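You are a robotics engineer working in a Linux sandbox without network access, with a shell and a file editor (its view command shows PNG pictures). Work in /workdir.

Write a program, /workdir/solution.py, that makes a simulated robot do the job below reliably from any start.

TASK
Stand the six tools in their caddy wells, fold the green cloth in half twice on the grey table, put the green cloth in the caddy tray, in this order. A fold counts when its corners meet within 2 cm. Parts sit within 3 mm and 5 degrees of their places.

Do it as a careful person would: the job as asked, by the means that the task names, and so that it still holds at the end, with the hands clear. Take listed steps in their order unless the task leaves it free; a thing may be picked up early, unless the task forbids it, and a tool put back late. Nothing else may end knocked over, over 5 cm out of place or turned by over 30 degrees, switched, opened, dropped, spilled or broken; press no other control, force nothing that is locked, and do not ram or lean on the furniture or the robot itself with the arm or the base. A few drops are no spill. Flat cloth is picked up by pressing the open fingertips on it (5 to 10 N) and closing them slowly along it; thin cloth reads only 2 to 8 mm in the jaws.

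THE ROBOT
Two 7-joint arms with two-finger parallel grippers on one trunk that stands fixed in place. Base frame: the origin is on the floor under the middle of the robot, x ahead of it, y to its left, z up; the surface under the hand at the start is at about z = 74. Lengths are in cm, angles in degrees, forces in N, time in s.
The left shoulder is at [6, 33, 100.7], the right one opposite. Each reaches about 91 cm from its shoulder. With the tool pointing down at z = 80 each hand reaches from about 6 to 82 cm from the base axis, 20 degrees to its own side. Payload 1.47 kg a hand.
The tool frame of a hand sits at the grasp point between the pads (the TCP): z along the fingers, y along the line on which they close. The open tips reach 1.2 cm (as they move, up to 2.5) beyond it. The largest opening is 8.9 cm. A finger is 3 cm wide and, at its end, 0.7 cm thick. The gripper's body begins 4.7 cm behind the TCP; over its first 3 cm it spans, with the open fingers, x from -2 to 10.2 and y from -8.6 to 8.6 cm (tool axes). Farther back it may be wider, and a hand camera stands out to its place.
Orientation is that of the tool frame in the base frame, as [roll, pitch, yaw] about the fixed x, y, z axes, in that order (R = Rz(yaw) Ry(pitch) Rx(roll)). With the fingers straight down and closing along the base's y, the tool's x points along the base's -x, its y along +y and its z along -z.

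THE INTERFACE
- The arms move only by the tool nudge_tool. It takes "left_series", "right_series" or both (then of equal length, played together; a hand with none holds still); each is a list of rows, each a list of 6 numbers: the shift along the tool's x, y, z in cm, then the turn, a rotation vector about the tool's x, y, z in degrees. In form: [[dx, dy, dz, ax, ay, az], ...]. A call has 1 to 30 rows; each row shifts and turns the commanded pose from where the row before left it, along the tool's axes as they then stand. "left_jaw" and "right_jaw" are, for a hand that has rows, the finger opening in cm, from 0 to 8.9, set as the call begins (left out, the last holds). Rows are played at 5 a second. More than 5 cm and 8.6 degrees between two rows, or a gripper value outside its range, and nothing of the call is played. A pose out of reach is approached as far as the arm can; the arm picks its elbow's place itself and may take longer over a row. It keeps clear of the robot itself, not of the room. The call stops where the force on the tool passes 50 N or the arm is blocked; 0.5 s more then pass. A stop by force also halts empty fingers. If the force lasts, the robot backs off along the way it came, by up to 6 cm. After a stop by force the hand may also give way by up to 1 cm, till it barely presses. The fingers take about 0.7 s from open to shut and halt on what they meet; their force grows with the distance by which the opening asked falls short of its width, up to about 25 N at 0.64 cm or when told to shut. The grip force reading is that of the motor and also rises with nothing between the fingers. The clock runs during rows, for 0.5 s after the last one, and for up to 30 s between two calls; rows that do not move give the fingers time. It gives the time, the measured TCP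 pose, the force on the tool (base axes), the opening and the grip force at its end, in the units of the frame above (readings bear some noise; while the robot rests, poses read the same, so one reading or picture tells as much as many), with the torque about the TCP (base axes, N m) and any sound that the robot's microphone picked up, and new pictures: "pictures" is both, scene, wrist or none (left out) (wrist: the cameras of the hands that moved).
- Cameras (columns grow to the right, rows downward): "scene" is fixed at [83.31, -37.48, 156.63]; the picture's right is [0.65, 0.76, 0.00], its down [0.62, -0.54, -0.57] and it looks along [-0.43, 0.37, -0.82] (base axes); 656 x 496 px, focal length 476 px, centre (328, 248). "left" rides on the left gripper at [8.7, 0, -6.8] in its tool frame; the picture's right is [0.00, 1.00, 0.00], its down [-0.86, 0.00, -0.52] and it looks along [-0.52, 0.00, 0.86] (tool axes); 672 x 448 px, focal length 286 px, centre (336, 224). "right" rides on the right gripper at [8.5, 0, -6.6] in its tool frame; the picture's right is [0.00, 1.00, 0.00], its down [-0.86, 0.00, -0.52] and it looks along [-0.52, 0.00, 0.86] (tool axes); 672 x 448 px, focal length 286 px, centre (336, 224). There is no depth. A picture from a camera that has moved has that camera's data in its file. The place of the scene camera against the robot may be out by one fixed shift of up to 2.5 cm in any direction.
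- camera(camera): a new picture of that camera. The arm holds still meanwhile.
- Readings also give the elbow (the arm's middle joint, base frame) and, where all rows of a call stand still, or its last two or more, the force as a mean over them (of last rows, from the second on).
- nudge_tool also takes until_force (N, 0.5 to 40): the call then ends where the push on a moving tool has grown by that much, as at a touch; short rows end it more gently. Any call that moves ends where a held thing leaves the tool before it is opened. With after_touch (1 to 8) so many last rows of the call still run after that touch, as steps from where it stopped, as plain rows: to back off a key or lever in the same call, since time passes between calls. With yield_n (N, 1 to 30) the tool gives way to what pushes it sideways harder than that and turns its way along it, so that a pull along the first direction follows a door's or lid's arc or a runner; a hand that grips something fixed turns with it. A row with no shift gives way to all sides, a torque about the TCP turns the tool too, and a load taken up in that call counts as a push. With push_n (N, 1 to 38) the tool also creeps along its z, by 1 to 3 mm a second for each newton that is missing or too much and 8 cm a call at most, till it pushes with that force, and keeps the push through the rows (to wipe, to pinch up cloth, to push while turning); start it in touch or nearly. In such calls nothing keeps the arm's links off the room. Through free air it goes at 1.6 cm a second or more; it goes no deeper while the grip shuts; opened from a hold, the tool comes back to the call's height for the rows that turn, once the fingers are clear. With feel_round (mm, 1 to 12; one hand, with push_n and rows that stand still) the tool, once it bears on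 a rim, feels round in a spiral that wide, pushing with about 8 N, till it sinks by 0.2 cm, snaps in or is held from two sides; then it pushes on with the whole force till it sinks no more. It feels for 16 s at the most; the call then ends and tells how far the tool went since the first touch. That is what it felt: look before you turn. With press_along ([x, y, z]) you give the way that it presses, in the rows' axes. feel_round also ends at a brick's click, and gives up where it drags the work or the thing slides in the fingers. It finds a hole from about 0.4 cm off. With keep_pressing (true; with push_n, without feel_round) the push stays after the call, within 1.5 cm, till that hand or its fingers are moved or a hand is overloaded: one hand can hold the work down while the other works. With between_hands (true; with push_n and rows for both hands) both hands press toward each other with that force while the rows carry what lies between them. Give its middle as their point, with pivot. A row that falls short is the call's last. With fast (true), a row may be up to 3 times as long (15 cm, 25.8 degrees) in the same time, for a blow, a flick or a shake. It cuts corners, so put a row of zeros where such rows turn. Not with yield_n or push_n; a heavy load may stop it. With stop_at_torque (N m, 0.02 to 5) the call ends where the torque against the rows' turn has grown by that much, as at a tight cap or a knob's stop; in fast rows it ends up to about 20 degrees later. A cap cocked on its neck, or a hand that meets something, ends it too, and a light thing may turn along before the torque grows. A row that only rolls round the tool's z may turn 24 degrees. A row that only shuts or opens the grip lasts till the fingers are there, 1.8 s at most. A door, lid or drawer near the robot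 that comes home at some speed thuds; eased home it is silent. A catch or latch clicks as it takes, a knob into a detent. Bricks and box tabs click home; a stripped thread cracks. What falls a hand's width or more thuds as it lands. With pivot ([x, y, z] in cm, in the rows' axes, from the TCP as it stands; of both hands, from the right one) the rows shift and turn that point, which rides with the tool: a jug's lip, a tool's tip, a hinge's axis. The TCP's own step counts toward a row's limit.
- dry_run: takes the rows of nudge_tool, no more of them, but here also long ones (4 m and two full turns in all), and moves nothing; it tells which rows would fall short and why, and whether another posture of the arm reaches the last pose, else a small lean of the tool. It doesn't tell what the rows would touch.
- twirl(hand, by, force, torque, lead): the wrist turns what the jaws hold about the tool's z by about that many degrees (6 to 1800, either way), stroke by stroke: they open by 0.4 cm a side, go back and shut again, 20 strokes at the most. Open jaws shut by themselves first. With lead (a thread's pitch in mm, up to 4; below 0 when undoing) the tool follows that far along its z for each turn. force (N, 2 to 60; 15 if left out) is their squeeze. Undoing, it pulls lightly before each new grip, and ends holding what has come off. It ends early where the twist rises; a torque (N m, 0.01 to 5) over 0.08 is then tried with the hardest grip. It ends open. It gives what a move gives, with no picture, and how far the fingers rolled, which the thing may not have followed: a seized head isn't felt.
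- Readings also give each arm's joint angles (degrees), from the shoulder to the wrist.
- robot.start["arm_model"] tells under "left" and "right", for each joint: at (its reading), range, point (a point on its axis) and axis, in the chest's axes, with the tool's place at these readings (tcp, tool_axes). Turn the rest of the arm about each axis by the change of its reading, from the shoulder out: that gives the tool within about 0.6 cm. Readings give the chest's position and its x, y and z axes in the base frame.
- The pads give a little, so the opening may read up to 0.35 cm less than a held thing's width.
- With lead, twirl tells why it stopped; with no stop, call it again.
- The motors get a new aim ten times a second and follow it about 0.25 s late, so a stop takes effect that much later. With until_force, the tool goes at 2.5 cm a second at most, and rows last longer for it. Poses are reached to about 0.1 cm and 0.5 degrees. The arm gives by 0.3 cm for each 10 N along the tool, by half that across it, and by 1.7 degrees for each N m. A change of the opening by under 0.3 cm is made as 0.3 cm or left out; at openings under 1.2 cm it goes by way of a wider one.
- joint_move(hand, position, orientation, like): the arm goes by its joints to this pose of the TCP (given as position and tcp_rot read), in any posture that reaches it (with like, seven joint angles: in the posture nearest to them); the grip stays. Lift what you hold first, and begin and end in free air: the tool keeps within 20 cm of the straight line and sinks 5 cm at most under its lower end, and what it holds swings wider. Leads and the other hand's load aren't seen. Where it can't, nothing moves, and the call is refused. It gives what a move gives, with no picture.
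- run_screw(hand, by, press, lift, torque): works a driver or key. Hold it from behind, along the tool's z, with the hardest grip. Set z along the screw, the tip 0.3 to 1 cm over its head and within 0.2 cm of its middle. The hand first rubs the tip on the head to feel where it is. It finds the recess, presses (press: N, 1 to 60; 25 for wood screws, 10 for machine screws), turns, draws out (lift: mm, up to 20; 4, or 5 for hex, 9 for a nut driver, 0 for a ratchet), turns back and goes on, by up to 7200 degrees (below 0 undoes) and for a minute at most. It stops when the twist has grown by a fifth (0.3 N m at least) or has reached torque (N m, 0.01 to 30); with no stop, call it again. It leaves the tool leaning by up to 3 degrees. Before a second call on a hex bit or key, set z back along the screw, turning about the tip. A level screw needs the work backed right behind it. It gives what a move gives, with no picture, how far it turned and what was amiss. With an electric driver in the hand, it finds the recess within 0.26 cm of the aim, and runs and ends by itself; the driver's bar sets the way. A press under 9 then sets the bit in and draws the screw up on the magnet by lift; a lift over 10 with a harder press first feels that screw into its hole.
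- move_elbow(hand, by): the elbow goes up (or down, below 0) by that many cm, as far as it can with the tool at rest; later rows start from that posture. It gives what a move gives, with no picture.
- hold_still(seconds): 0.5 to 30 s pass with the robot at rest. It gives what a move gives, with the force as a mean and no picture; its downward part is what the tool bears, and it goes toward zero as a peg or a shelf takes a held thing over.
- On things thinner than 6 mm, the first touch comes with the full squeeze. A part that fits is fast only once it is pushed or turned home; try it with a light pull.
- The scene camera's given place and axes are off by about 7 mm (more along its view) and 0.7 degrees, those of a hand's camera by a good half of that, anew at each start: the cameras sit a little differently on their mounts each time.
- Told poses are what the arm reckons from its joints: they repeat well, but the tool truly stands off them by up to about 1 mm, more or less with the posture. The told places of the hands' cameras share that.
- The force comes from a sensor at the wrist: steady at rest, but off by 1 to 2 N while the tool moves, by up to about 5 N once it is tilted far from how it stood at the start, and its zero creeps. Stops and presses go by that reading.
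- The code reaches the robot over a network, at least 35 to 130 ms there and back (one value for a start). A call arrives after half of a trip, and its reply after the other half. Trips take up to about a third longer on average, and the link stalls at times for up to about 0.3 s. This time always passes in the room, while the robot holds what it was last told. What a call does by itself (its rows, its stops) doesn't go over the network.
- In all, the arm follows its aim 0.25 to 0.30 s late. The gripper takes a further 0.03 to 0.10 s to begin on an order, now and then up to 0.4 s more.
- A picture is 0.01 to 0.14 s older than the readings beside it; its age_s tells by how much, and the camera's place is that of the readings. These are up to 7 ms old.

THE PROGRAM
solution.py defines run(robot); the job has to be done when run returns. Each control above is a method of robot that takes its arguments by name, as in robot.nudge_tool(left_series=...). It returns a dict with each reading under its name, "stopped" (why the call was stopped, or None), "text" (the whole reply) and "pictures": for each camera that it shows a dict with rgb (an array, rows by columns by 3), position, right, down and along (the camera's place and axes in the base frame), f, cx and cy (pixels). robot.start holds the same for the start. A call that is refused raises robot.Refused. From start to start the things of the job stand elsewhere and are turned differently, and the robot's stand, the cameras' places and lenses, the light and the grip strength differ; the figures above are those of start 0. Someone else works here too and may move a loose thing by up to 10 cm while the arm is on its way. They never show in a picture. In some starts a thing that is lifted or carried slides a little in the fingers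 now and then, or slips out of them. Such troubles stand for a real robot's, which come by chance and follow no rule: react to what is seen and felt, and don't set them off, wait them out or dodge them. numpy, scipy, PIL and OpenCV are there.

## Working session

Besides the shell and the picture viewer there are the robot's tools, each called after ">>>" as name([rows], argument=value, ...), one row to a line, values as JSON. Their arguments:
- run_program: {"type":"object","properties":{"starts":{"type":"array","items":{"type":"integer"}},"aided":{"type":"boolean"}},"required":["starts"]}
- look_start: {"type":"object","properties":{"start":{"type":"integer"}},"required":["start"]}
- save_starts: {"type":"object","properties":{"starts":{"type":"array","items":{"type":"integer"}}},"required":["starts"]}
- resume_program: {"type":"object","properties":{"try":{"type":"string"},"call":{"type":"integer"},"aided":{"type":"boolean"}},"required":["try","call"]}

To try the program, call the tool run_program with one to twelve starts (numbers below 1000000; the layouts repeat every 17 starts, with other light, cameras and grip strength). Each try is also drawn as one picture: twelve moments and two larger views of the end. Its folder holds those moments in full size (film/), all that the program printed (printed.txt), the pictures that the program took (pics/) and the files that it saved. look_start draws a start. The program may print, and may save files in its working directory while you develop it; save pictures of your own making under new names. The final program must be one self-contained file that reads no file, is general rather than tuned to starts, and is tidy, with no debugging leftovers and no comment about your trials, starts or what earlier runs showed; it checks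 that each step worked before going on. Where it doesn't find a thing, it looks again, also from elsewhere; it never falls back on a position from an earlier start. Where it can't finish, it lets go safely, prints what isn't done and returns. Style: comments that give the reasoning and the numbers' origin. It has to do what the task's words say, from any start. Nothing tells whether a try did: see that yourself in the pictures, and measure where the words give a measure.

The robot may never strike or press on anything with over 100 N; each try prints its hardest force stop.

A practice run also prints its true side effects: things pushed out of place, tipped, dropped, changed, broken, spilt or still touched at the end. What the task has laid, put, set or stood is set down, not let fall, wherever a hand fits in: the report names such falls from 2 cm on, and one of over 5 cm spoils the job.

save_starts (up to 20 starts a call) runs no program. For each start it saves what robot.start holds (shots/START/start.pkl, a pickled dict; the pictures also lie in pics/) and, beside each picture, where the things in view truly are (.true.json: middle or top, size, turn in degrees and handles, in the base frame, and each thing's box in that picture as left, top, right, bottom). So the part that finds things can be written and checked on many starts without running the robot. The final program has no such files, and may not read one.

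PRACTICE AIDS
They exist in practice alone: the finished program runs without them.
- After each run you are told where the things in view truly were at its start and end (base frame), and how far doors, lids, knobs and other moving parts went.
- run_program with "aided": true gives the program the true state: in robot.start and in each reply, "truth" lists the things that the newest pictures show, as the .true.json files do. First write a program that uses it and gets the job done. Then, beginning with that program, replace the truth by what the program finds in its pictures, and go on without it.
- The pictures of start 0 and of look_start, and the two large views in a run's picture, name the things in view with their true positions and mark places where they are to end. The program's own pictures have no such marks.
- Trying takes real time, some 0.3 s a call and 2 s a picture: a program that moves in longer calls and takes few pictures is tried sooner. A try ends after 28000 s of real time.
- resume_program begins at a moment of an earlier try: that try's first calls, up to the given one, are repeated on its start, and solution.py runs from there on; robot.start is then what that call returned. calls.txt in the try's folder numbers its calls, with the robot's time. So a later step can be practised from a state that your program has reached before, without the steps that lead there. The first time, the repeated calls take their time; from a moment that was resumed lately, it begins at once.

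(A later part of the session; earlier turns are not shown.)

```bash
cd /workdir && cat src/view.py src/caddy.py && cat dev/logger.py dev/m_all.py dev/m_cloth.py dev/build.py dev/sum.sh dev/mk.py dev/v.sh
```

```text
# ---------------------------------------------------------------------------
# Pictures
# ---------------------------------------------------------------------------

TABLE = 74.0  # the level of the grey table's top


def on_level(xy, z):
    xy = np.asarray(xy, float)
    return np.concatenate([xy, np.full(xy.shape[:-1] + (1,), z)], axis=-1)


def sample(image, pixels):
    """The image's values at (column, row) places of any shape."""
    flat = np.clip(pixels.reshape(-1, 2), -2, 4000).astype(np.float32)
    padded = np.zeros((-len(flat) % 1024 + len(flat), 2), np.float32)
    padded[:len(flat)] = flat
    values = cv2.remap(image, padded.reshape(-1, 1024, 2), None, cv2.INTER_LINEAR, borderMode=cv2.BORDER_REPLICATE)
    return values.reshape(-1, *image.shape[2:])[:len(flat)].reshape(pixels.shape[:-1] + image.shape[2:])


class View:
    """One picture of a hand camera, balanced so that the grey table reads about (1, 1, 1)."""

    def __init__(self, picture, mount=np.zeros(6)):
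        self.told_origin = np.array(picture["position"], float)
        self.told_axes = np.column_stack([picture["right"], picture["down"], picture["along"]])
        self.set_mount(mount)
        self.focal = picture["f"]
        self.centre = np.array([picture["cx"], picture["cy"]]) - 0.5
        rgb = picture["rgb"].astype(np.float32)
        self.size = np.array(rgb.shape[1::-1])

        # The greys ahead of the robot's own dark base (x > 25) are the table's and the caddy's.
        some = rgb[::4, ::4]
        ahead = self.on_plane(4 * np.indices(some.shape[:2])[::-1].transpose(1, 2, 0), TABLE)[..., 0] > 25
        grey = some[ahead & (np.ptp(some, axis=2) < 0.32 * some.max(axis=2)) & (some.max(axis=2) > 45)]
        if len(grey) < 100:
            grey = np.full((1, 3), 140.0)
        self.rgb = rgb / np.float32(np.median(grey / grey[:, 1:2], axis=0) * np.percentile(grey[:, 1], 80))
        self.shade = cv2.GaussianBlur(np.log(self.rgb.mean(axis=2) + 0.08), (0, 0), 0.7)
        self.maps = {}
        self.clear = np.ones(rgb.shape[:2], np.float32)  # 0 where the hand's own fingers are

    def hide_fingers(self, tips, tool_axes, opening):
        for box, side in itertools.product(hand_boxes(opening)[:3], (1, -1)):
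            corners = np.array(list(itertools.product(*box.T))) * (1, side, 1) + (0, -0.1 * side, 0.1)
            outline = np.clip(self.pixels(tips + corners @ tool_axes.T), -3000, 3000)
            cv2.fillConvexPoly(self.clear, cv2.convexHull(outline.astype(np.int32)), 0.0)

    def set_mount(self, mount):
        """Correct the camera's told place by a shift (cm) and a turn (degrees) in its own axes."""
        self.origin = self.told_origin + self.told_axes @ mount[:3]
        self.axes = self.told_axes @ Rotation.from_rotvec(mount[3:], degrees=True).as_matrix()

    def pixels(self, points):
        local = (np.asarray(points) - self.origin) @ self.axes
        return self.centre + self.focal * local[..., :2] / np.maximum(local[..., 2:], 1e-3)

    def on_plane(self, pixels, z):
        """Where the pixels' rays meet the level z, as x, y."""
        flat = (np.asarray(pixels, float) - self.centre) / self.focal
        rays = flat @ self.axes[:, :2].T + self.axes[:, 2]
        return self.origin[:2] + rays[..., :2] * (z - self.origin[2]) / np.minimum(rays[..., 2:], -1e-3)

    def inside(self, pixels, margin=2):
        return np.all((pixels >= margin) & (pixels <= self.size - 1 - margin), axis=-1)


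def strongest_step(image, pixels, normals, within):
    """Where the image rises most steeply along each normal, `within` pixels either way, and how steeply."""
    offsets = np.arange(-within - 0.5, within + 0.75, 0.5)
    line = sample(image, pixels[:, None] + offsets[:, None] * normals[:, None])
    slope = line[:, 2:] - line[:, :-2]
    peak = np.clip(np.argmax(slope, axis=1), 1, slope.shape[1] - 2)
    before, at, after = (slope[np.arange(len(peak)), peak + k] for k in (-1, 0, 1))
    fine = np.clip((before - after) / np.minimum(2 * (before - 2 * at + after), -1e-6), -1, 1)
    found = pixels + (offsets[peak + 1] + 0.5 * fine)[:, None] * normals
    return found, np.where((at >= before) & (at >= after), at, 0.0)


class Table:
    """The grey table's near and left edges, which run along the base's axes, from all views so far."""

    def __init__(self):
        self.xs, self.ys = np.arange(10, 60, 0.5), np.arange(-50, 55, 0.5)
        self.cells = np.stack(np.meshgrid(self.xs, self.ys, indexing="ij"), axis=-1)
        self.seen, self.grey = np.zeros((2,) + self.cells.shape[:2])
        self.near = self.left = None

    def add(self, view, caddy):
        pixels = view.pixels(on_level(self.cells, TABLE))
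        rgb = sample(cv2.blur(view.rgb, (3, 3)), pixels)
        bright = rgb.max(axis=2)
        # The caddy and the cloth hide the table; the floor and the bench are wood, the robot's base is dark.
        seen = view.inside(pixels) & (sample(view.clear, pixels) > 0.5) & (caddy.outside(self.cells) > 1.5)
        seen &= rgb[..., 1] < 1.15 * rgb[..., ::2].max(axis=2)
        self.seen += seen
        self.grey += seen & (np.ptp(rgb, axis=2) < 0.17 * bright) & (bright > 0.6)
        # Each edge is where it parts the grey cells from the others best.
        surplus = np.sign(2 * self.grey - self.seen)
        self.left = self.ys[np.argmax(np.cumsum(surplus[self.xs > 28].sum(axis=0)))]
        self.near = self.xs[np.argmin(np.cumsum(surplus[:, self.ys < self.left].sum(axis=1)))] + 0.5

    def inside(self, xy):
        """How far the points lie inside these two edges."""
        xy = np.asarray(xy, float)
        return np.minimum(xy[..., 0] - self.near, self.left - xy[..., 1])


# ---------------------------------------------------------------------------
# Seeing the caddy
#
# Its own frame: the origin in its middle, the first axis across it and the
# second from the tray toward the wells. Its sizes are measured in close views.
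# ---------------------------------------------------------------------------

RIM = TABLE + 2.4    # the top of the tray's walls and of the block of wells
FLOOR = TABLE + 0.4  # the floor of the tray and of the wells
HALF_WIDTH, HALF_LENGTH = 10.3, 15.3
TRAY_MIDDLE, TRAY_HALF = (0.0, -5.0), 9.9
# Middle and radius of each well, from the narrowest to the widest.
WELLS = [(-6.42, 7.2, 0.91), (-0.41, 7.2, 1.11), (6.01, 7.2, 1.38),
         (-6.42, 12.2, 1.62), (-0.41, 12.2, 2.12), (6.01, 12.2, 2.52)]
WELL_POINTS = 30


def caddy_edges():
    """Points on the caddy's edges, and the way from the dark to the light side at each."""
    ring = towards(np.arange(WELL_POINTS) * 360 / WELL_POINTS).T
    # What shows of a well is the lower edge of its chamfer, 0.2 cm down.
    points = [on_level((u, w) + radius * ring, RIM - 0.2) for u, w, radius in WELLS]
    normals = [ring] * len(WELLS)
    for normal in towards(np.arange(0, 360, 90)).T:
        out, half = (abs(v) @ (HALF_WIDTH, HALF_LENGTH) for v in (normal, across(normal)))
        along = np.arange(1.2 - half, half - 1.2, 0.5)
        points.append(on_level(out * normal + along[:, None] * across(normal), RIM))
        normals.append(np.tile(normal, (len(along), 1)))
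    return np.vstack(points), np.vstack(normals)


EDGE_POINTS, EDGE_NORMALS = caddy_edges()


class Caddy:
    def __init__(self, place):
        self.place = np.array(place, float)  # x, y, yaw
        self.middle, self.yaw = self.place[:2], self.place[2]
        self.axes = np.array([towards(self.yaw), towards(self.yaw + 90)])

    def to_base(self, local):
        return self.middle + np.asarray(local, float) @ self.axes

    def to_own(self, xy):
        return (np.asarray(xy, float) - self.middle) @ self.axes.T

    def well(self, index):
        return self.to_base(WELLS[index][:2])

    def corners(self):
        return self.to_base(np.array([(1, 1), (-1, 1), (-1, -1), (1, -1)]) * (HALF_WIDTH, HALF_LENGTH))

    def outside(self, xy):
        """How far the points lie outside the caddy (below 0: over it)."""
        over = np.abs(self.to_own(xy)) - (HALF_WIDTH, HALF_LENGTH)
        return np.linalg.norm(np.maximum(over, 0), axis=-1) + np.minimum(over.max(axis=-1), 0)

    def sunk(self, xy):
        """How deep a thing that stands at that place is in a well."""
        return RIM - FLOOR if any(dist(xy[:2], self.well(k)) < 0.5 for k in range(len(WELLS))) else 0.0

    def level(self, xy):
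        """The height of what a thing stands on at that place."""
        if self.outside(xy) > 0:
            return TABLE
        return FLOOR if self.to_own(xy)[1] < TRAY_MIDDLE[1] + TRAY_HALF else RIM - self.sunk(xy)

    def edges(self):
        return np.c_[self.to_base(EDGE_POINTS[:, :2]), EDGE_POINTS[:, 2]], EDGE_NORMALS @ self.axes


def spot_caddy(view, near=None):
    """The caddy's rough place in a view, by sliding its edges over the view as seen from above."""
    cell = 0.3
    centre, half, yaws = ((44.0, 5.0), 48, np.arange(0, 360, 3)) if near is None else (
        near.middle, 22, near.yaw + np.arange(-3, 3.1, 1.5))
    steps = np.arange(-half, half, cell)
    grid = np.stack(np.meshgrid(centre[0] + steps, centre[1] + steps, indexing="ij"), axis=-1)
    pixels = view.pixels(on_level(grid, RIM))
    slopes = np.array(np.gradient(cv2.GaussianBlur(sample(view.shade, pixels), (0, 0), 0.8)))
    slopes *= view.inside(pixels) / (np.hypot(*slopes) + 0.04)
    best, reach = (0.0, None), int(19 / cell)
    for yaw in yaws:
        points, normals = Caddy((0, 0, yaw)).edges()
        cells = tuple(np.round(points[:, :2].T / cell).astype(int) + reach)
        score = 0.0
        for slope, part in zip(slopes, normals.T):
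            kernel = np.zeros((2 * reach + 1,) * 2, np.float32)
            np.add.at(kernel, cells, part / len(points))
            score = score + cv2.filter2D(slope.astype(np.float32), -1, kernel, borderType=cv2.BORDER_CONSTANT)
        if near is not None:
            score[np.linalg.norm(grid - centre, axis=-1) > 3] = 0
        if score.max() > best[0]:
            best = score.max(), Caddy((*grid.reshape(-1, 2)[score.argmax()], yaw))
    return best


def edge_score(view, caddy):
    """The share of the caddy's edges in the view at which the picture goes from dark to light."""
    points, normals = caddy.edges()
    inner, outer = (view.pixels(points + on_level(way * normals, 0.0)) for way in (-0.25, 0.25))
    shown = view.inside(outer) & (sample(view.clear, outer) > 0.5)
    return np.sum((sample(view.shade, outer) - sample(view.shade, inner))[shown] > 0.08) / max(shown.sum(), 60)


def measure_edges(view, caddy, within):
    """The caddy's edge points that the view shows: which, where and their normals in the picture."""
    points, normals = caddy.edges()
    pixels = view.pixels(points)
    along = view.pixels(points + 0.05 * on_level(across(normals.T).T, 0.0)) - pixels
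    sideways = across(along.T).T / (np.linalg.norm(along, axis=1, keepdims=True) + 1e-9)
    found, step = strongest_step(view.shade, pixels, sideways, within)
    # Seen from an edge's dark side, a well shows its wall and the outline hides its own.
    to_camera = view.origin - points
    shown = (to_camera[:, :2] * normals).sum(axis=1) < -0.04 * to_camera[:, 2]
    good = shown & view.inside(pixels, 6) & (sample(view.clear, pixels) > 0.5) & (step > 0.05)
    return good, found[good], sideways[good]


def fit_caddy(views, edges, caddy, mount, leeway):
    """The caddy's place and the camera's mount that explain the edges best, and the share of edges that fit."""
    def misses(guess):
        points = Caddy(guess[:3]).edges()[0]
        errors = [(guess[3:] - mount) / leeway]
        for view, (which, found, sideways) in zip(views, edges):
            view.set_mount(guess[3:])
            errors.append(((view.pixels(points[which]) - found) * sideways).sum(axis=1))
        return np.concatenate(errors)

    fit = least_squares(misses, np.r_[caddy.place, mount], loss="soft_l1", f_scale=0.3, max_nfev=30)
    errors = misses(fit.x)[6:]
    return Caddy(fit.x[:3]), fit.x[3:], np.sum(np.abs(errors) < 0.6) / max(len(errors), 60)


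def trace_caddy(view, caddy, mount, leeway):
    """Draw the caddy onto its edges in one view, ever more closely."""
    trial = mount
    for within in (5, 3, 2):
        view.set_mount(trial)
        edges = measure_edges(view, caddy, within)
        caddy, trial, share = fit_caddy([view], [edges], caddy, mount, leeway)
    view.set_mount(mount)
    return caddy, edges, share


def well_middle(view, caddy, index):
    """The middle of an empty well by its own rim, which is surer there than the fit of the whole caddy."""
    which, found, sideways = measure_edges(view, caddy, 3)
    own = np.flatnonzero(which) // WELL_POINTS == index
    points = caddy.edges()[0][which][own]

    def misses(shift):
        return np.r_[((view.pixels(points + on_level(shift, 0.0)) - found[own]) * sideways[own]).sum(axis=1), shift / 0.2]

    return caddy.well(index) + least_squares(misses, np.zeros(2), loss="soft_l1", f_scale=0.3).x

import time as _time, pickle as _pickle
np.set_printoptions(precision=2, suppress=True, linewidth=200)
_logf = open('log.txt', 'w', buffering=1)
def log(*a): print(*a, file=_logf)
class Logged:
    """development only: logs every call, keeps the pictures"""
    def __init__(s, robot):
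        s._r = robot; s.start = robot.start; s.Refused = robot.Refused; s.n = 0; s.tr = robot.start.get('truth', []); s.last = robot.start
        s.t0 = _time.time()
    def truth(s, name):
        for t in s.tr:
            if t['name'] == name: return t
    def __getattr__(s, name):
        def f(**a):
            t = _time.time()
            r = getattr(s._r, name)(**a)
            s.n += 1
            if 'truth' in r: s.tr = r['truth']
            if 'left_position' in r: s.last = r
            hs = [h for h in ('left', 'right') if h + '_series' in a or a.get('hand') == h]
            o = ' '.join('%s=%s' % (k, v) for k, v in a.items() if not k.endswith('series') and k != 'pictures')
            st = (r.get('stopped') or '')
            st = 'TOUCH' if 'as much as was asked' in st else st[:90]
            log('  #%d %s w%.0f t%s %s %s' % (s.n, name[:5], _time.time() - s.t0, r.get('time_s'), o, st),
                  *['| %s %s %s F%s g%s %s j7 %s' % (h[0], np.round(Arms.pose(type('A', (Arms,), {'reading': r, '__init__': lambda s: None})(), h), 2).tolist(), len(a.get(h + '_series', [])), r.get(h + '_force'), r.get(h + '_finger_gap'), r.get(h + '_grip_force'), r[h + '_joint angles'][6]) for h in hs if h + '_position' in r])
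            known = ('left_', 'right_', 'chest', 'time_s', 'left joints', 'right joints', 'stopped in', 'stops so far')
            for l in r['text'].split('\n'):
                if not l.startswith(known) and l != 'taken': log('      >', l[:260])
            if r.get('pictures'):
                d = {k: v for k, v in s.last.items() if k not in ('pictures', 'text')}
                d['truth'] = s.tr
                d['pictures'] = {c: {**p, 'rgb': cv2.imencode('.png', np.ascontiguousarray(p['rgb'][..., ::-1]))[1]} for c, p in r['pictures'].items()}
                _pickle.dump(d, open('r%03d.pkl' % s.n, 'wb'))
                c = s.truth('green cloth')
                if c: log('      cloth', c.get('own_corners'), c.get('lies_open'), c.get('top_z'))
            return r
        return f
def DEV_truth(s, tool):
    t = s.arms.robot.truth(tool.name)
    return ('T', t['centre'], t['tilt']) if t else ()
def DEV_corners(s):
    t = s.arms.robot.truth('green cloth')
    return np.array(t['own_corners']) if t else None
def DEV_square(s, middle, way):
    c = DEV_corners(s)
    if c is None: return ()
    l = (c[:, :2] - middle) @ np.array([way, across(way)]).T
    return 'in', np.round(np.c_[15.3 - np.abs(l), c[:, 2] - 74.1], 1).tolist()
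def DEV_pinch(s, poses):
    c = DEV_corners(s)
    if c is None: return
    for h, p in poses.items():
        d = np.linalg.norm(c[:, :2] - p[:2], axis=1); k = d.argmin()
        log('  PINCH', h[0], 'ABCD'[k], '%.1f' % d[k], 'closing off diag %.0f' % abs(wrap(p[3] + 90 - heading(p[:2] - c[k, :2]), 180)), 'lean %.0f' % np.linalg.norm(p[4:]))
def DEV_meet(s):
    c = DEV_corners(s)
    if c is None: return ''
    d = np.linalg.norm(c[:, None] - c, axis=2)
    return 'MEET ' + str(np.round(np.sort(d[np.triu_indices(4, 1)]), 1).tolist())

STEPS = 12
def run(robot):
    global DOUBLE
    place = Workplace(Logged(robot))
    place.find_caddy()
    for hand in ("right", "left"):
        place.calibrate(hand)
    ToolWork(place).run()
    log('TOOLS DONE')
    k = int(abs(place.caddy.middle[0]) * 1000) % 3
    DOUBLE = [[(4.5, 6), (4.5, 15)], [(3, 15), (4.5, 15)], [(4.5, 11), (4.5, 4)]][k] + [(6, 10), (4.5, 25), (6, 25), (7.5, 10)]
    try:
        ClothWork(place).run()
    except (Setback, GiveUp) as e:
        print('END', e)

SPREADS = 6
def run(robot):
    place = Workplace(Logged(robot))
    place.find_caddy()
    for t in place.tools:
        q = place.arms.robot.truth(t.name)
        if q: t.foot = on_level(q['centre'][:2], FLOOR)
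    place.calibrate("right")
    for t in place.tools:
        if t.foot is None: t.foot = on_level(place.caddy.to_base(TRAY_MIDDLE), FLOOR)
    c = ClothWork(place)
    c.put_in_tray = lambda *a: (_ for _ in ()).throw(GiveUp('folded'))
    try:
        c.run()
    except (Setback, GiveUp) as e:
        print('END', e)
"""build.py main.py [modules..]  -> dev solution;  build.py final -> final"""
import sys
MODS=['motion','view','caddy','tool_see','cloth_see','work','tool_do','cloth_do']
import os
s=''.join(open(f'src/{n}.py').read() for n in MODS if os.path.exists(f'src/{n}.py'))
if sys.argv[1]=='final':
    s+=open('src/main.py').read()
    s=''.join(l for l in s.splitlines(True) if not l.rstrip().endswith('# DEV'))
else:
    s+=open('dev/logger.py').read()+open(sys.argv[1]).read()
open('solution.py','w').write(s); compile(s,'solution.py','exec'); print(len(s.splitlines()),'lines')
for d in runs/$1_*; do echo "--- $d $(grep 'work area' $d/log.txt | cut -c10-22)"; sed -n '/work area/,$p' $d/log.txt | grep -E '^== (spread|fold|tray)|STRETCH|SETBACK|  square|PINCH|GRIP|   side' | awk '/spread/{printf "\n a%s#%s ",$3,$4;next} /STRETCH/{printf "(%.0f w%s) ",$2,$5;next} /SETBACK/{printf "SB:%s ",substr($0,9,36);next} /PINCH/{if($4<9)printf "%s%s%s/%s°L%s ",$2,$3,$4,$8,$10;next} /GRIP/{printf "[%s/%sN %s %s] ",$2,$3,$4,$5;next} /   side/{printf "short%s ",$NF;next} {gsub(/  +/," ");gsub(/, /,",");printf "\n %s ",$0}'; echo; done | grep -v '^$'
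"""mk.py RUN main.py : dev build for resuming RUN, with the calibration from its log"""
from lib import *
import subprocess
run='runs/'+sys.argv[1]
L=[l for l in open(run+'/log.txt') if l.startswith('calibrated')][-1]
place=np.array(re.findall(r'\[([^\]]*)\]',L)[0].split(),float).tolist(); near,left=map(float,L.split()[-2:])
head=f'''
def resumed(robot):
    place = Workplace(Logged(robot))
    place.caddy = Caddy({place})
    place.mount = {{'left': np.array({mount_of(run,'left').tolist()}), 'right': np.array({mount_of(run).tolist()})}}
    place.table.near, place.table.left = {near}, {left}
    for t in place.tools: t.foot = on_level(place.caddy.well(t.well), FLOOR)
    return place, ClothWork(place)
def snap(c, label):
    c.arms.stay(['right'], 1, pictures='wrist')
    log('**', label, DEV_meet(c), DEV_corners(c).tolist(), c.arms.robot.n)
'''
open('dev/_main.py','w').write(head+open(sys.argv[2]).read())
subprocess.run(['python3','dev/build.py','dev/_main.py'])
# v.sh RUN main.py 'VARIANT'
(cat dev/$2; echo "VARIANT = $3") > dev/_v.py; python3 dev/mk.py $1 dev/_v.py
```

```bash
cd /workdir && bash dev/sum.sh 014; cat dev/top.py; cat dev/lib.py
```

```text
--- runs/014_start0  28.5 -14
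 a259#84 lA3.3/68°L0 rC2.7/73°L0 [3.5/6N 0.59 0.24] (41 w1) 
 a555#99 lA2.8/58°L0 rC4.6/73°L0 [3.5/6N 0.24 0.32] (39 w1) 
 a491#113 lA3.1/59°L0 rC4.4/68°L0 [3.5/6N 0.32 0.32] (39 w1) 
 a496#127 lA2.8/56°L0 rD2.6/0°L0 [3.5/6N 0.27 0.12] [4.2/10N 0.48 ] (25 w1) 
 a472#147 lA4.9/61°L12 rD2.6/33°L0 [3.5/6N 0.77 0.68] (26 w1) 
 a667#161 lD4.2/40°L0 rC2.8/74°L0 [3.5/6N 0.41 0.24] (19 w1) 
 a642#175 lA3.4/42°L0 rB2.6/79°L0 [3.5/6N 0.95 0.27] (24 w1) 
 a624#189 lD1.8/32°L0 rC2.6/76°L0 [3.5/6N 0.36 0.27] (19 w1) 
 a595#203 lA3.2/17°L0 rB2.7/74°L0 [3.5/6N 0.27 0.24] (19 w1) 
 a643#217 lD4.7/4°L0 rB2.9/57°L0 [3.5/6N 0.24 0.12] [4.2/10N 0.53 ] (31 w1) 
 a448#237 lD2.8/67°L0 rA2.5/61°L0 [3.5/6N 0.8 0.24] (26 w1) 
 a827#251 lC2.8/63°L0 rB1.5/50°L0 [3.5/6N 0.27 0.44] (25 w-1) 
--- runs/014_start1  26 -23.35946
 a186#82 lA2.7/27°L8 rC3.6/26°L0 [3.5/6N 0.11 0.65] [4.2/10N 0.47 ] (22 w1) 
 a823#102 lA2.9/65°L0 rB3.0/68°L0 [3.5/6N 0.29 0.61] (26 w-1) 
 a914#116 
  square [-90. 31.85 30.04 1.91] in [[-0.1,0.1,0.1],[2.2,-0.2,0.0],[-1.0,0.6,0.0],[2.6,1.0,0.3]] short2.42] lD2.0/55°L12 rC3.2/68°L0 [3.5/6N 0.43 0.29] (24 w1) 
 a944#130 
  square [-90.5 31.13 31.09 2.08] in [[-0.3,0.3,0.3],[0.9,1.9,0.0],[0.0,-0.8,0.0],[1.6,2.5,0.9]] short1.34] short] [3/6N 0.29 0.29] 
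 == fold1 499 [16.01 31.7 0.6 ] MEET [1.8,2.1,29.1,30.4,30.7,32.0] [-29.81 -23.43] 143 [4.5/6N 0.65 ] 
 == fold2 258 [16.34 16.39 0.92] MEET [1.7,1.9,2.5,2.7,3.5,4.3] [-34.73 -27.54] 155 [4/6N 0.4 ] 
 == fold2 264 [16.69 16.14 0.67] MEET [0.8,0.9,1.3,7.8,7.8,8.5] [ 0.52 -4.23] 170 
--- runs/014_start11  26 -14
 a192#85 lA3.2/63°L0 rC3.9/25°L0 [3.5/6N 0.72 0.49] (31 w1) 
 a542#99 SB:the left arm doesn't get there 
 a537#102 lB3.0/62°L0 rC2.4/88°L0 [3.5/6N 0.49 0.23] (26 w-1) 
 a849#116 lA3.0/70°L0 rD2.8/73°L0 [3.5/6N 0.3 0.15] (25 w1) 
 a919#130 
  square [-87.5 31.52 30.13 2.5 ] in [[-0.3,0.1,0.0],[-0.2,0.1,0.2],[-0.3,0.6,0.7],[2.2,0.1,0.0]] short0.84] short1.15] [3/6N 0.27 0.27] 
 == fold1 496 [15.86 31.79 0.65] MEET [0.8,0.9,30.6,31.3,31.4,32.1] [-37.04 8.91] 143 [3/15N 0.3 ] [4.5/15N 0.87 ] 
 == fold2 285 [19.3 17.68 3.59] MEET [2.6,4.8,6.5,7.8,8.9,10.2] [-42.36 11.13] 161 
--- runs/014_start13  26 -20.10691
 a233#84 lA4.5/49°L0 rC3.0/61°L0 [3.5/6N 0.0 0.2] [4.2/10N 0.65 ] (29 w1) 
 a841#104 lA2.8/67°L0 rB2.9/70°L0 [3.5/6N 0.24 0.24] (26 w-1) 
 a956#118 
  square [-91.5 31.48 30.98 0.87] in [[0.9,-0.5,1.0],[-0.0,-0.3,0.1],[-0.9,-0.2,0.0],[0.0,0.4,0.0]] short1.12] short-0.03] [3/6N 0.27 0.27] 
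 == fold1 504 [16.11 31.73 0.44] MEET [0.6,0.7,30.9,31.3,31.5,31.9] [-14.53 36.07] 131 [4.5/6N 0.71 ] 
 == fold2 256 [16.19 16.05 0.36] MEET [0.8,0.8,0.9,1.1,1.4,1.5] [-17.12 41.97] 143 [4/6N 0.31 ] [5/10N 0.31 ] SB:the fingers missed the cloth 
 == fold2 248 [15.89 16. 0.58] MEET [0.8,0.9,0.9,1.3,1.4,1.6] [-16.84 40.91] 158 [4/6N 0.31 ] [5/10N 0.41 ] 
 == fold2 261 [16.63 16.09 0.61] MEET [0.4,1.3,1.3,1.5,1.6,2.8] [-0.55 -4.63] 177 
--- runs/014_start2  26 -14
 a238#83 lA3.2/66°L0 rC3.0/69°L0 [3.5/6N 0.31 0.29] (34 w1) 
 a364#98 lA4.2/25°L0 rB2.7/60°L0 [3.5/6N 0.36 0.23] (24 w1) 
 a556#112 lA3.0/87°L0 rC2.9/63°L0 [3.5/6N 0.47 0.29] (38 w1) 
 a466#126 lA4.4/68°L0 rB2.5/84°L0 [3.5/6N 0.31 0.0] [4.2/10N 0.23 ] (24 w1) 
 a752#146 lD1.6/76°L0 rC1.6/59°L0 [3.5/6N 0.21 0.29] (26 w1) 
 a792#160 lA3.3/67°L0 rB2.7/53°L0 [3.5/6N 0.23 0.23] (26 w-1) 
 a916#174 
  square [-91.5 31.6 29.87 1.12] in [[-0.2,-0.6,0.2],[1.1,3.4,0.4],[-0.5,0.8,0.3],[-0.4,0.7,0.6]] lD2.6/63°L0 rC3.0/65°L0 [3.5/6N 0.29 0.52] (26 w1) 
 a862#188 lA3.0/61°L0 rB1.6/64°L0 [3.5/6N 0.23 0.23] (26 w-1) 
 a797#202 lD2.4/76°L0 rC2.0/9°L0 [3.5/6N 0.0 0.23] [4.2/10N 0.29 ] (27 w1) 
 a822#222 lA3.2/61°L0 rB2.8/58°L0 [3.5/6N 0.23 0.23] (26 w-1) 
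 a833#236 lD2.1/79°L0 rC1.9/8°L0 [3.5/6N 0.29 0.47] (26 w1) 
 a827#250 lA3.1/60°L0 rB2.9/62°L0 [3.5/6N 0.23 0.23] (26 w-1) 
--- runs/014_start4  28.5 -26.688
 a205#85 lB3.7/24°L0 rC3.4/29°L0 [3.5/6N 0.23 0.21] (24 w1) 
 a757#99 rB3.0/86°L0 [3.5/6N 0.0 ] [4.2/10N 0.21 ] 
 a402#116 lD1.6/44°L8 rB5.9/22°L0 [3.5/6N 0.48 0.32] (30 w1) 
 a528#130 [3.5/6N 0.23 ] 
 a329#141 rD3.5/59°L0 [3.5/6N 0.21 ] 
 a313#152 lB3.7/90°L18 rD3.1/79°L0 [3.5/6N 0.23 0.76] (29 w1) 
 a493#166 rC4.1/80°L0 [3.5/6N 0.4 ] 
 a289#177 rD5.0/23°L0 [3.5/6N 0.63 ] 
 a209#188 rD4.5/24°L0 [3.5/6N 0.36 ] 
 a344#199 lB4.2/70°L8 rD5.6/52°L0 [3.5/6N 0.21 0.53] (32 w1) 
 a305#213 rA3.5/37°L0 [3.5/6N 0.23 ] 
 a232#224 rD2.9/24°L0 [3.5/6N 0.27 ] 
--- runs/014_start6  28.5 -14.700
 a228#84 lA3.1/67°L0 rC2.9/65°L0 [3.5/6N 0.32 0.4] (36 w1) 
 a411#101 lB1.6/47°L6 rC3.8/65°L0 [3.5/6N 0.25 0.36] (22 w1) 
 a637#115 lA3.3/45°L0 rB2.1/44°L0 [3.5/6N 0.25 0.72] (25 w1) 
 a937#129 
  square [-88. 31.12 30.72 0.95] in [[0.5,-0.4,0.0],[1.6,1.1,0.7],[-0.9,0.1,0.2],[1.2,1.1,1.6]] short0.51] short0.55] [3/6N 0.29 0.29] 
 == fold1 493 [15.92 31.83 1.35] MEET [1.2,2.7,28.9,30.1,31.3,32.5] [-30.88 21.43] 142 [3/15N 0.43 ] 
 == fold2 324 [21.25 18.74 4.34] MEET [6.6,7.2,12.3,13.2,15.6,16.1] [-32.93 23.67] 154 
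--- runs/014_start9  26 -24.88493
 a223#82 lA3.2/66°L0 rC2.9/64°L0 [3.5/6N 0.73 0.28] (27 w1) 
 a540#96 rC3.3/63°L0 [3.5/6N 0.28 ] 
 a434#108 lA2.8/67°L0 [3.5/6N 0.25 0.81] (35 w1) SB:the cloth slipped out 
 a208#123 rA0.9/63°L0 [3.5/6N 0.28 ] 
 a244#134 lC3.9/87°L24 rA3.4/75°L0 [3.5/6N 0.25 0.31] (38 w1) 
 a394#149 lC4.9/55°L0 rB3.0/71°L0 [3.5/6N 0.31 0.17] (24 w1) SB:the cloth slipped out 
 a178#164 rD4.4/6°L0 [3.5/6N 0.73 ] 
 a311#175 rB5.2/18°L0 [3.5/6N 0.28 ] 
 a190#186 rA3.0/62°L0 [3.5/6N 0.39 ] 
 a183#197 rB3.4/79°L0 [3.5/6N 1.01 ] 
 a210#208 rB8.0/60°L0 [3.5/6N 0.64 ] 
 a446#219 lD4.3/72°L14 rB1.0/16°L0 [3.5/6N 0.2 0.56] (30 w1) 
"""top.py cols run:calls[:cams] ... : cloth as seen from above, true corners in red, found corners with doubt"""
from lib import *
exec(src('motion','view','caddy','cloth_see'))
np.set_printoptions(precision=1,suppress=True,linewidth=200)
import os
HALF=float(os.environ.get("HALF",25))
def top(d,c,label,half=HALF,px=160/HALF*float(os.environ.get("Z",1))):
    v=View(d['pictures'][c]); o=Outline(v,TABLE+0.1); t=truth(d,'green cloth')
    mid=(o.points.min(0)+o.points.max(0))/2 if o.area else np.array([45,-35])
    st=np.arange(-half,half,1/px); G=np.stack(np.meshgrid(mid[0]-st,mid[1]-st,indexing='ij'),-1)
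    im=np.clip(sample(v.rgb,v.pixels(on_level(G,TABLE+.1)))*170,0,255).astype(np.uint8)[...,::-1].copy()
    to=lambda p:(int((mid[1]-p[1]+half)*px),int((mid[0]-p[0]+half)*px))
    if t:
        for k,p in enumerate(t['own_corners']): cv2.circle(im,to(v.on_plane(v.pixels(p),TABLE+.1)),3,(0,0,255),-1 if p[2]<74.25 else 1); cv2.putText(im,'ABCD'[k],np.add(to(p),(-12,-3)),0,0.4,(0,0,200),1)
    for k in o.corners:
        if k.doubt<3: cv2.putText(im,'%.1f'%k.doubt,np.add(to(k.point),(3,10)),0,0.4,(160,0,0),1)
    cv2.putText(im,label+' a%d'%o.area,(3,13),0,0.45,(0,0,0),1); return im
if __name__=='__main__':
    ims=[]
    for a in sys.argv[2:]:
        parts=a.split(':')+['','']
        for run in sorted(glob.glob('runs/'+parts[0])):
            if parts[1] in ('','=='):
                sel=[int(l.split()[-1]) for l in open(run+'/log.txt') if l.startswith('== ') and l.split()[-1].isdigit()]
                if not parts[1]: sel=[int(f[-7:-4]) for f in sorted(glob.glob(run+'/r[0-9]*.pkl'))]
            else:
                sel=[n for t in parts[1].split(',') for n in range(int(t.partition('-')[0]),int(t.partition('-')[2] or t)+1)]
            for n in sel:
                if not glob.glob(f'{run}/r{n:03d}.pkl'): continue
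                d=load(f'{run}/r{n:03d}.pkl')
                for c in d['pictures']:
                    if c[0] in (parts[2] or 'lr'): ims.append(top(d,c,run[14:]+' #%d%s'%(n,c[0])))
    grid(ims,int(sys.argv[1]),1,'viz/a.png'); print(len(ims))
import sys, glob, json, pickle, time
sys.path.insert(0,'dev')
from show import load, grid
def src(*names): return ''.join(open(f'/workdir/src/{n}.py').read() for n in names)
def truth(d,name):
    for t in d.get('truth') or []:
        if t['name']==name: return t
import re, numpy as np
def mount_of(run,hand='right'):
    m=np.zeros(6)
    for l in open(run+'/log.txt'):
        if l.startswith('calibrated '+hand): m=np.array(re.findall(r'\[([^\]]*)\]',l)[1].split(),float)
    return m
def pose_at(run,n,h):
    for l in open(run+'/log.txt'):
        if l.startswith('  #%d '%n): return np.array(eval(re.search(r'\| %s (\[[^\]]*\])'%h,l).group(1)))
```

```bash
cd /workdir && python3 dev/top.py 6 '014_start0:==' '014_start2:==' && python3 -c "
from PIL import Image; im=Image.open('viz/a.png'); print(im.size)"
```

```text
24
(1920, 1280)
```

View /workdir/viz/a.png

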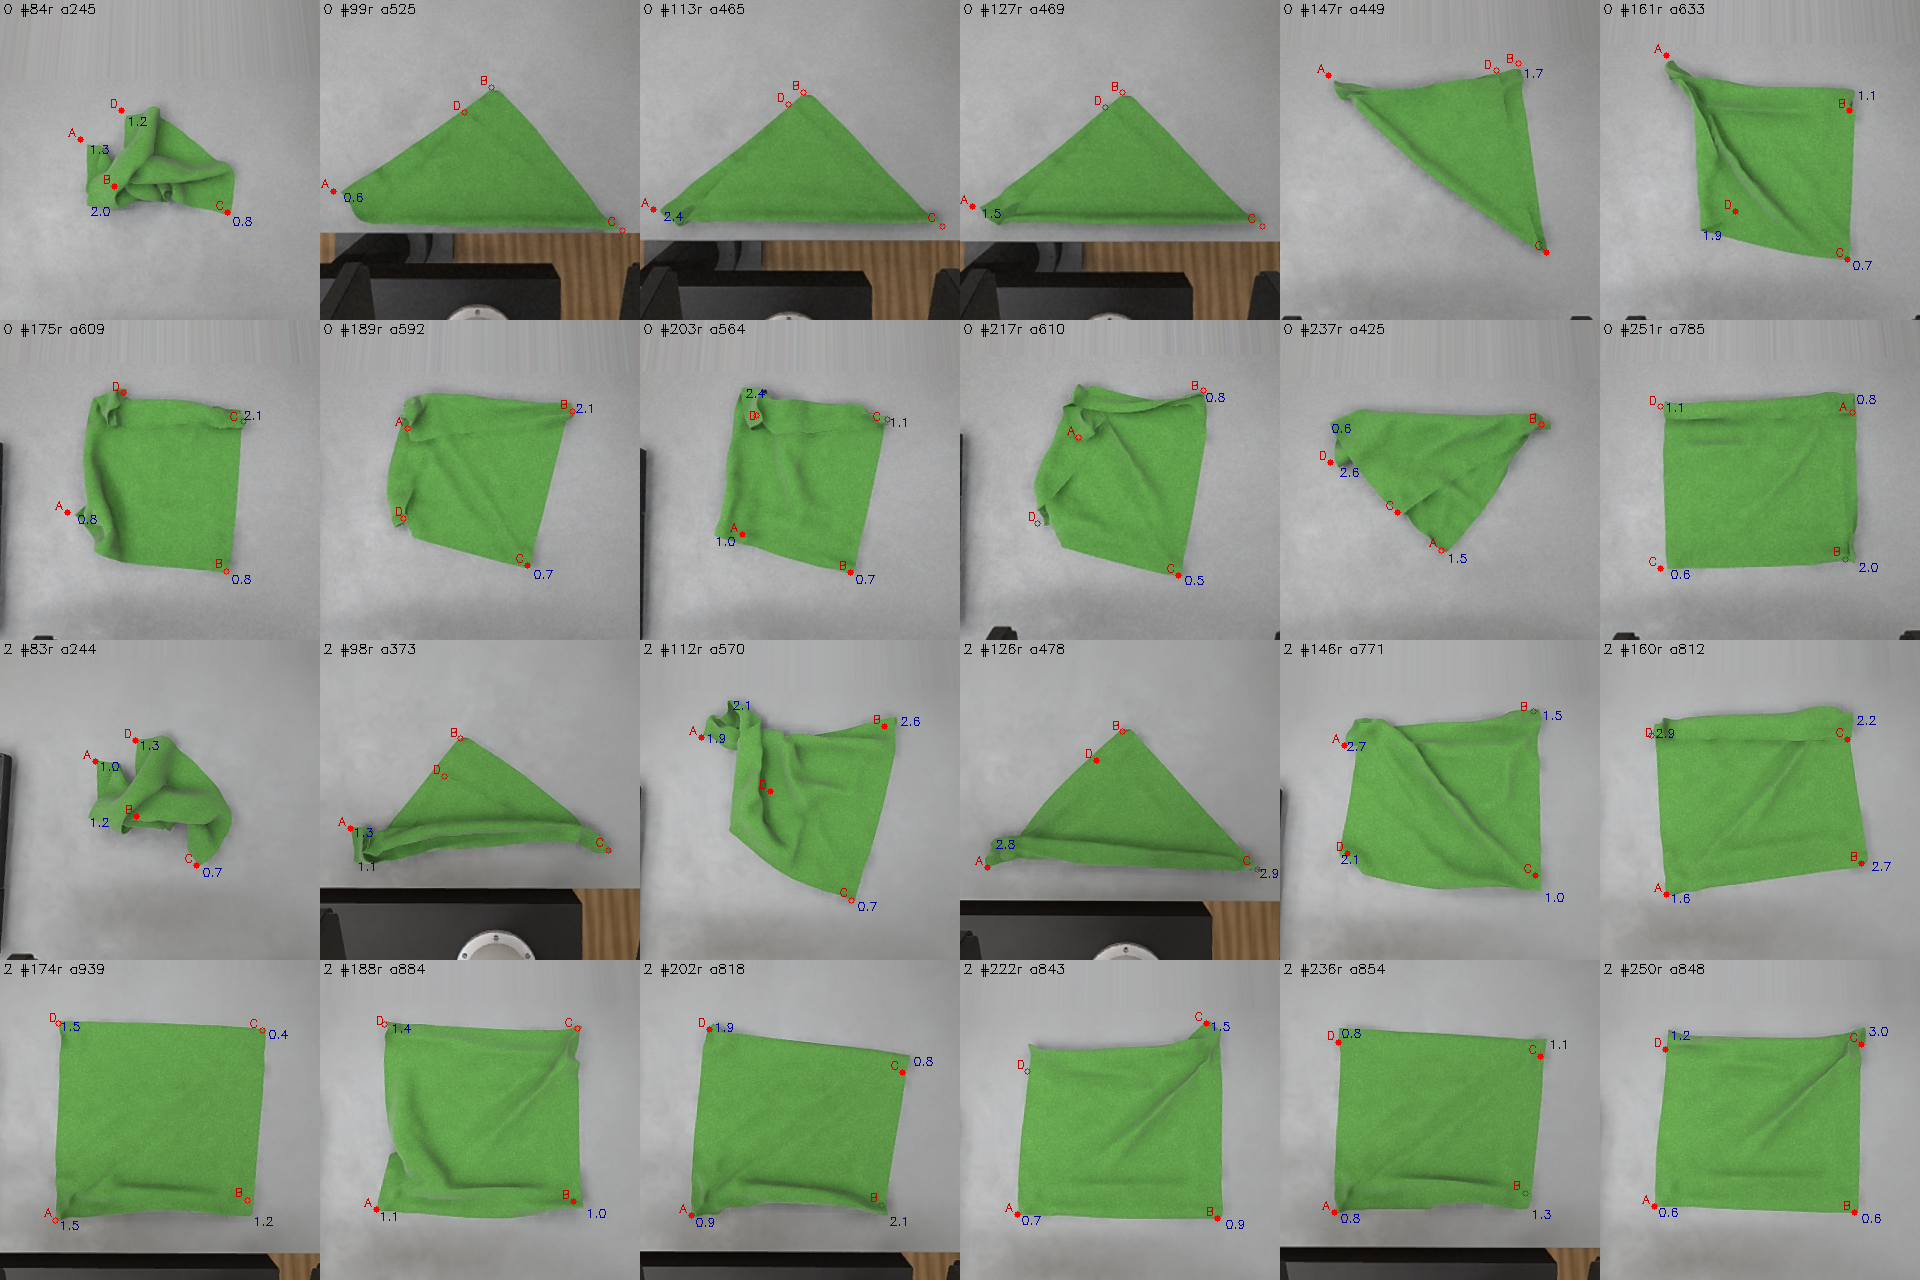

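```bash
cd /workdir && ls runs | tr '\n' ' '; echo; grep -E '^(==|\*\*)' runs/023*/log.txt | cut -c1-220; echo; for r in 019 020 021 022; do echo "-- $r"; grep -E -B2 '^\*\* hang' runs/${r}*/log.txt | grep -E 'nudge|hang' | cut -c1-230 | head -4;  grep -E '^==' runs/${r}*/log.txt | cut -c1-220; done; grep -B1 'TOOLS DONE' runs/014_start[01]/log.txt | cut -c1-100; grep -E '^  #8[0-3] ' runs/014_start0/log.txt | cut -c1-80
```

```text
002_start3 003_start0 004_start0 005_start0 005_start2 005_start7 006_start0 006_start1 006_start11 006_start13 006_start2 006_start4 006_start6 006_start9 007_start1 008_start0 008_start1 008_start10 008_start12 008_start14 008_start15 008_start3 008_start4 008_start5 008_start8 009_start0 009_start1 009_start3 009_start5 010_start3 010_start8 011_start10 011_start11 011_start12 011_start13 011_start14 011_start15 011_start16 011_start2 011_start4 011_start6 011_start7 011_start9 012_start0 012_start1 012_start11 012_start13 012_start2 012_start4 012_start6 012_start9 013_start0 013_start1 013_start11 013_start13 013_start2 013_start4 013_start6 013_start9 014_start0 014_start1 014_start11 014_start13 014_start2 014_start4 014_start6 014_start9 015_start13 016_start13 017_start13 018_start13 019_start13 020_start13 021_start13 022_start13 023_start13 024_start13 
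== d 956 [31.48 31.03] 1.0 in [[1.1, -0.7, 1.0], [-0.2, -0.3, 0.1], [-0.8, -0.3, 0.0], [-0.1, 0.6, 0.0]] 1
** pinched 0.31 0.41 [[24.2, -18.3, 74.8], [23.5, -48.9, 74.2], [54.9, -47.5, 74.1], [54.8, -21.6, 74.1]] 7
** hang 20.3 [[27.5, -15.8, 80.3], [27.8, -43.9, 79.9], [29.3, -42.2, 104.1], [28.9, -19.7, 106.0]] 10
** laid [[28.1, -18.1, 74.7], [30.1, -48.9, 74.2], [58.1, -46.4, 74.2], [59.4, -19.6, 74.1]] 13
== d 976 [31.6  31.32] 1.5 in [[0.3, -0.4, 0.6], [-0.6, 0.0, 0.1], [0.6, 2.5, 0.0], [-0.2, -0.4, 0.0]] 20
** pinched 0.24 0.24 [[29.1, -20.8, 75.0], [29.9, -45.9, 74.2], [57.9, -46.8, 74.1], [59.6, -16.4, 74.1]] 26
** hang 20.6 [[47.1, -19.6, 106.2], [47.3, -41.4, 106.1], [51.4, -46.0, 82.0], [48.5, -16.0, 81.5]] 29
** laid [[25.1, -19.8, 74.5], [25.3, -45.1, 74.1], [56.4, -48.1, 74.1], [56.4, -16.7, 74.1]] 32
== end 995 [31.65 31.6 ] 0.4 in [[0.0, -0.5, 0.5], [-0.6, -0.2, 0.1], [-0.3, -0.3, 0.0], [0.0, -0.4, 0.0]] 39

-- 019
  #9 nudge w45 t389.1   | r [42.21, -25.72, 90.01, -180.4, -0.1, -0.1] 1 F[0.2, 0.1, -0.2] g0.88 27.5 j7 21.0
** hang MEET [1.2, 1.6, 1.7, 2.7, 2.8, 3.8] [[48.8, -23.0, 78.0], [47.9, -24.1, 77.2], [47.9, -25.2, 76.8], [48.2, -22.5, 79.5]] 9
  #24 nudge w196 t415.9   | r [41.54, -24.92, 90.07, -179.5, -0.1, 0.2] 1 F[0.0, 0.0, -0.2] g0.68 19.3 j7 21.3
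** hang MEET [1.0, 1.2, 1.9, 2.1, 2.6, 3.6] [[48.4, -22.9, 78.6], [47.9, -23.5, 77.9], [47.9, -24.6, 77.5], [47.8, -22.4, 80.3]] 24
== plain (5.0, 6.0, 0, 6) MEET [0.8, 0.8, 0.9, 1.1, 1.4, 1.5] [16.17 16.05] 0.3 [[49.9, -33.5, 74.7], [49.4, -32.9, 74.3], [50.3, -33.9, 74.1], [49.2, -33.6, 75.1]] 1
== plain (5.0, 6.0, 0, 6) MEET [0.2, 0.5, 0.6, 1.5, 1.9, 1.9] [15.73 16.11] 0.7 [[49.6, -32.8, 74.6], [49.3, -32.6, 74.3], [49.2, -32.7, 74.1], [49.6, -34.2, 75.2]] 16
== plain (5.0, 6.0, 0, 6) MEET [0.4, 0.5, 0.5, 1.5, 1.8, 2.0] [15.54 16.07] 0.9 [[49.3, -35.3, 74.6], [49.0, -35.0, 74.3], [49.1, -35.3, 74.1], [49.4, -36.7, 75.2]] 31
== end MEET [0.4, 0.7, 0.7, 1.4, 1.5, 1.9] [15.56 16.02] 1.5 [[49.1, -35.5, 74.6], [49.0, -35.3, 74.3], [49.1, -36.0, 74.1], [49.3, -36.9, 75.2]] 46
-- 020
  #9 nudge w97 t389.7   | r [42.07, -25.75, 90.08, -180.6, -0.2, 0.0] 1 F[0.1, 0.0, 0.0] g0.65 22.6 j7 20.8
** hang MEET [1.2, 1.3, 1.4, 2.0, 2.2, 3.1] [[49.8, -23.3, 80.9], [49.1, -23.9, 80.1], [49.5, -25.1, 79.7], [48.9, -23.0, 81.9]] 9
  #24 nudge w230 t415.3   | r [42.99, -27.22, 89.8, -182.5, 0.09, -0.3] 1 F[0.2, 0.2, -0.2] g0.95 28.5 j7 19.6
** hang MEET [1.5, 1.6, 1.7, 2.5, 2.8, 3.8] [[51.0, -25.0, 84.0], [50.0, -25.3, 82.8], [50.3, -26.7, 82.3], [50.2, -24.6, 85.5]] 24
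== plain (7.0, 6.0, 0, 6) MEET [0.8, 0.8, 0.9, 1.1, 1.4, 1.5] [16.16 16.04] 0.3 [[49.9, -33.5, 74.7], [49.4, -32.9, 74.3], [50.3, -33.9, 74.1], [49.2, -33.6, 75.1]] 1
== plain (7.0, 6.0, 0, 6) MEET [0.4, 0.8, 0.9, 1.3, 1.6, 1.7] [13.7  15.87] 0.7 [[50.3, -37.5, 74.6], [50.1, -37.3, 74.3], [50.8, -37.9, 74.1], [49.8, -38.5, 75.3]] 16
== plain (7.0, 6.0, 0, 6) MEET [0.6, 0.8, 0.9, 1.4, 1.8, 1.8] [13.21 15.89] 1.1 [[50.4, -39.9, 74.7], [49.8, -39.4, 74.4], [50.5, -39.8, 74.1], [49.8, -40.9, 75.4]] 31
== end MEET [0.6, 0.7, 0.7, 1.2, 1.5, 1.7] [12.48 15.88] 1.6 [[50.2, -42.1, 74.7], [49.7, -41.7, 74.4], [50.2, -42.0, 74.1], [49.5, -42.9, 75.3]] 46
-- 021
  #9 nudge w74 t389.8   | r [42.06, -25.69, 89.96, -180.3, 0.1, 0.1] 1 F[0.1, 0.0, -0.2] g0.61 20.9 j7 20.5
** hang MEET [0.6, 1.3, 1.6, 1.7, 2.4, 2.7] [[50.2, -24.6, 80.4], [49.7, -25.7, 79.4], [50.2, -25.7, 79.1], [49.3, -24.2, 81.2]] 9
  #23 nudge w200 t414.7   | r [42.23, -27.06, 89.9, -180.4, -0.0, -0.2] 1 F[0.1, -0.1, -0.2] g0.82 24.6 j7 18.7
** hang MEET [1.4, 1.5, 1.8, 2.1, 3.0, 3.9] [[49.8, -25.1, 80.9], [48.9, -25.7, 80.0], [48.8, -26.6, 78.5], [48.8, -24.7, 81.9]] 23
== plain (7.0, 6.0, 0, 6) MEET [0.8, 0.8, 0.9, 1.1, 1.4, 1.5] [16.17 16.05] 0.3 [[49.9, -33.5, 74.7], [49.4, -32.9, 74.3], [50.3, -33.9, 74.1], [49.2, -33.6, 75.1]] 1
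== plain (7.0, 6.0, 0, 6) MEET [0.6, 0.7, 0.9, 0.9, 1.4, 1.5] [15.02 15.9 ] 0.5 [[50.1, -35.9, 74.7], [49.5, -35.3, 74.4], [50.0, -35.5, 74.1], [49.6, -36.5, 75.1]] 15
== end MEET [0.9, 1.0, 1.1, 1.4, 1.7, 2.4] [14.84 15.88] 0.7 [[50.0, -37.7, 74.7], [49.3, -37.3, 74.4], [49.4, -36.2, 74.2], [49.4, -38.4, 75.2]] 29
-- 022
  #9 nudge w79 t390.1   | r [42.19, -25.71, 89.93, -180.4, 0.3, -0.0] 1 F[0.2, 0.0, -0.2] g1.19 25.2 j7 20.4
** hang MEET [1.7, 3.3, 4.0, 5.6, 8.6, 9.6] [[49.9, -25.0, 79.8], [47.8, -26.9, 78.2], [47.0, -30.7, 74.1], [49.0, -23.8, 80.5]] 9
== plain (6.0, 6.0, 0, 6) MEET [0.8, 0.8, 0.9, 1.1, 1.4, 1.5] [16.17 16.05] 0.3 [[49.9, -33.5, 74.7], [49.4, -32.9, 74.3], [50.3, -33.9, 74.1], [49.2, -33.6, 75.1]] 1
runs/014_start0/log.txt-follow [ 42.39  14.77 269.12] 0.5233918128654971 0.7408015325153168
runs/014_start0/log.txt:TOOLS DONE
--
runs/014_start1/log.txt-follow [41.6   0.67 52.07] 0.5685131195335277 0.7269021739130435
runs/014_start1/log.txt:TOOLS DONE
  #80 nudge w316 t221.4   | l [49.41, 8.73, 87.99, 179.9, -0.1, 0.2] 6 F[0.1, 0.
  #81 nudge w320 t223.7 left_jaw=8.9  | l [45.91, 22.61, 99.96, 178.8, -0.21, -0
  #82 nudge w324 t225.8 left_jaw=8.9  | l [45.55, 6.44, 100.04, 178.7, 0.3, -0.1
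  #83 nudge w328 t229.2   | l [33.96, 14.06, 101.98, 89.7, -0.1, 0.2] 13 F[0.3, 
```

```bash
cd /workdir && python3 dev/top.py 6 '014_start4:==' '014_start9:==' && sed -n '/== spread 555/,/GRIP/p' runs/014_start0/log.txt | cut -c1-200 | head -20
```

```text
24
== spread 555 99
  pair [ 29.92 -10.75] [ 23.89 -55.43] [45.08 -0.01 -0.01  0.57  5.69  0.   -2.99]
  #100 nudge w548 t287.5 left_jaw=3.5 right_jaw=3.5  | l [29.51, -13.83, 84.99, 106.1, 0.22, -0.04] 16 F[0.3, 0.3, -0.1] g3.52 0.0 j7 -3.1 | r [25.1, -51.32, 84.96, -261.1, 0.17, 0.23] 16 F[0.1, 0.0, 
      cloth [[30.2, -11.1, 74.2], [46.3, -35.7, 74.9], [24.4, -55.8, 75.2], [42.4, -31.6, 74.3]] 0.55 75.5
  same left 0.9619377162629758
  same right 0.903114186851211
  PINCH l A 2.8 closing off diag 58 lean 0
  PINCH r C 4.6 closing off diag 73 lean 0
  #101 nudge w554 t291.7 until_force=4 left_jaw=3.5 right_jaw=3.5  | l [29.5, -13.82, 76.48, 106.6, 0.19, 0.06] 6 F[0.1, 0.2, 0.1] g3.52 0.1 j7 1.4 | r [25.12, -51.31, 76.51, -261.0, -0.18, -0.13] 6 F
  #102 nudge w560 t293.8 until_force=3 TOUCH | l [29.33, -13.83, 74.14, 106.1, -0.41, -0.01] 7 F[0.0, 0.0, 0.7] g3.52 0.1 j7 1.6 | r [25.17, -51.35, 74.21, -261.1, -0.08, -0.11] 7 F[-0.1, 0.0, 1.1] g3
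  #103 nudge w566 t294.9 push_n=6  | l [29.41, -13.94, 74.1, 106.1, -0.26, -0.18] 2 F[-0.7, 1.9, 7.0] g3.55 1.4 j7 1.9 | r [25.18, -51.36, 74.14, -261.0, 0.23, -0.17] 2 F[0.0, -0.1, 4.3] g3.55 0.1 j7 
  #104 nudge w574 t296.7 push_n=6 left_jaw=0.0 right_jaw=0.0  | l [29.48, -14.0, 74.13, 106.3, -0.08, -0.44] 1 F[0.0, -0.4, 5.7] g0.24 24.5 j7 2.0 | r [25.27, -51.4, 74.18, -260.9, 0.44, -0.23] 1 F[-0
  GRIP 3.5 6 0.24 0.32
```

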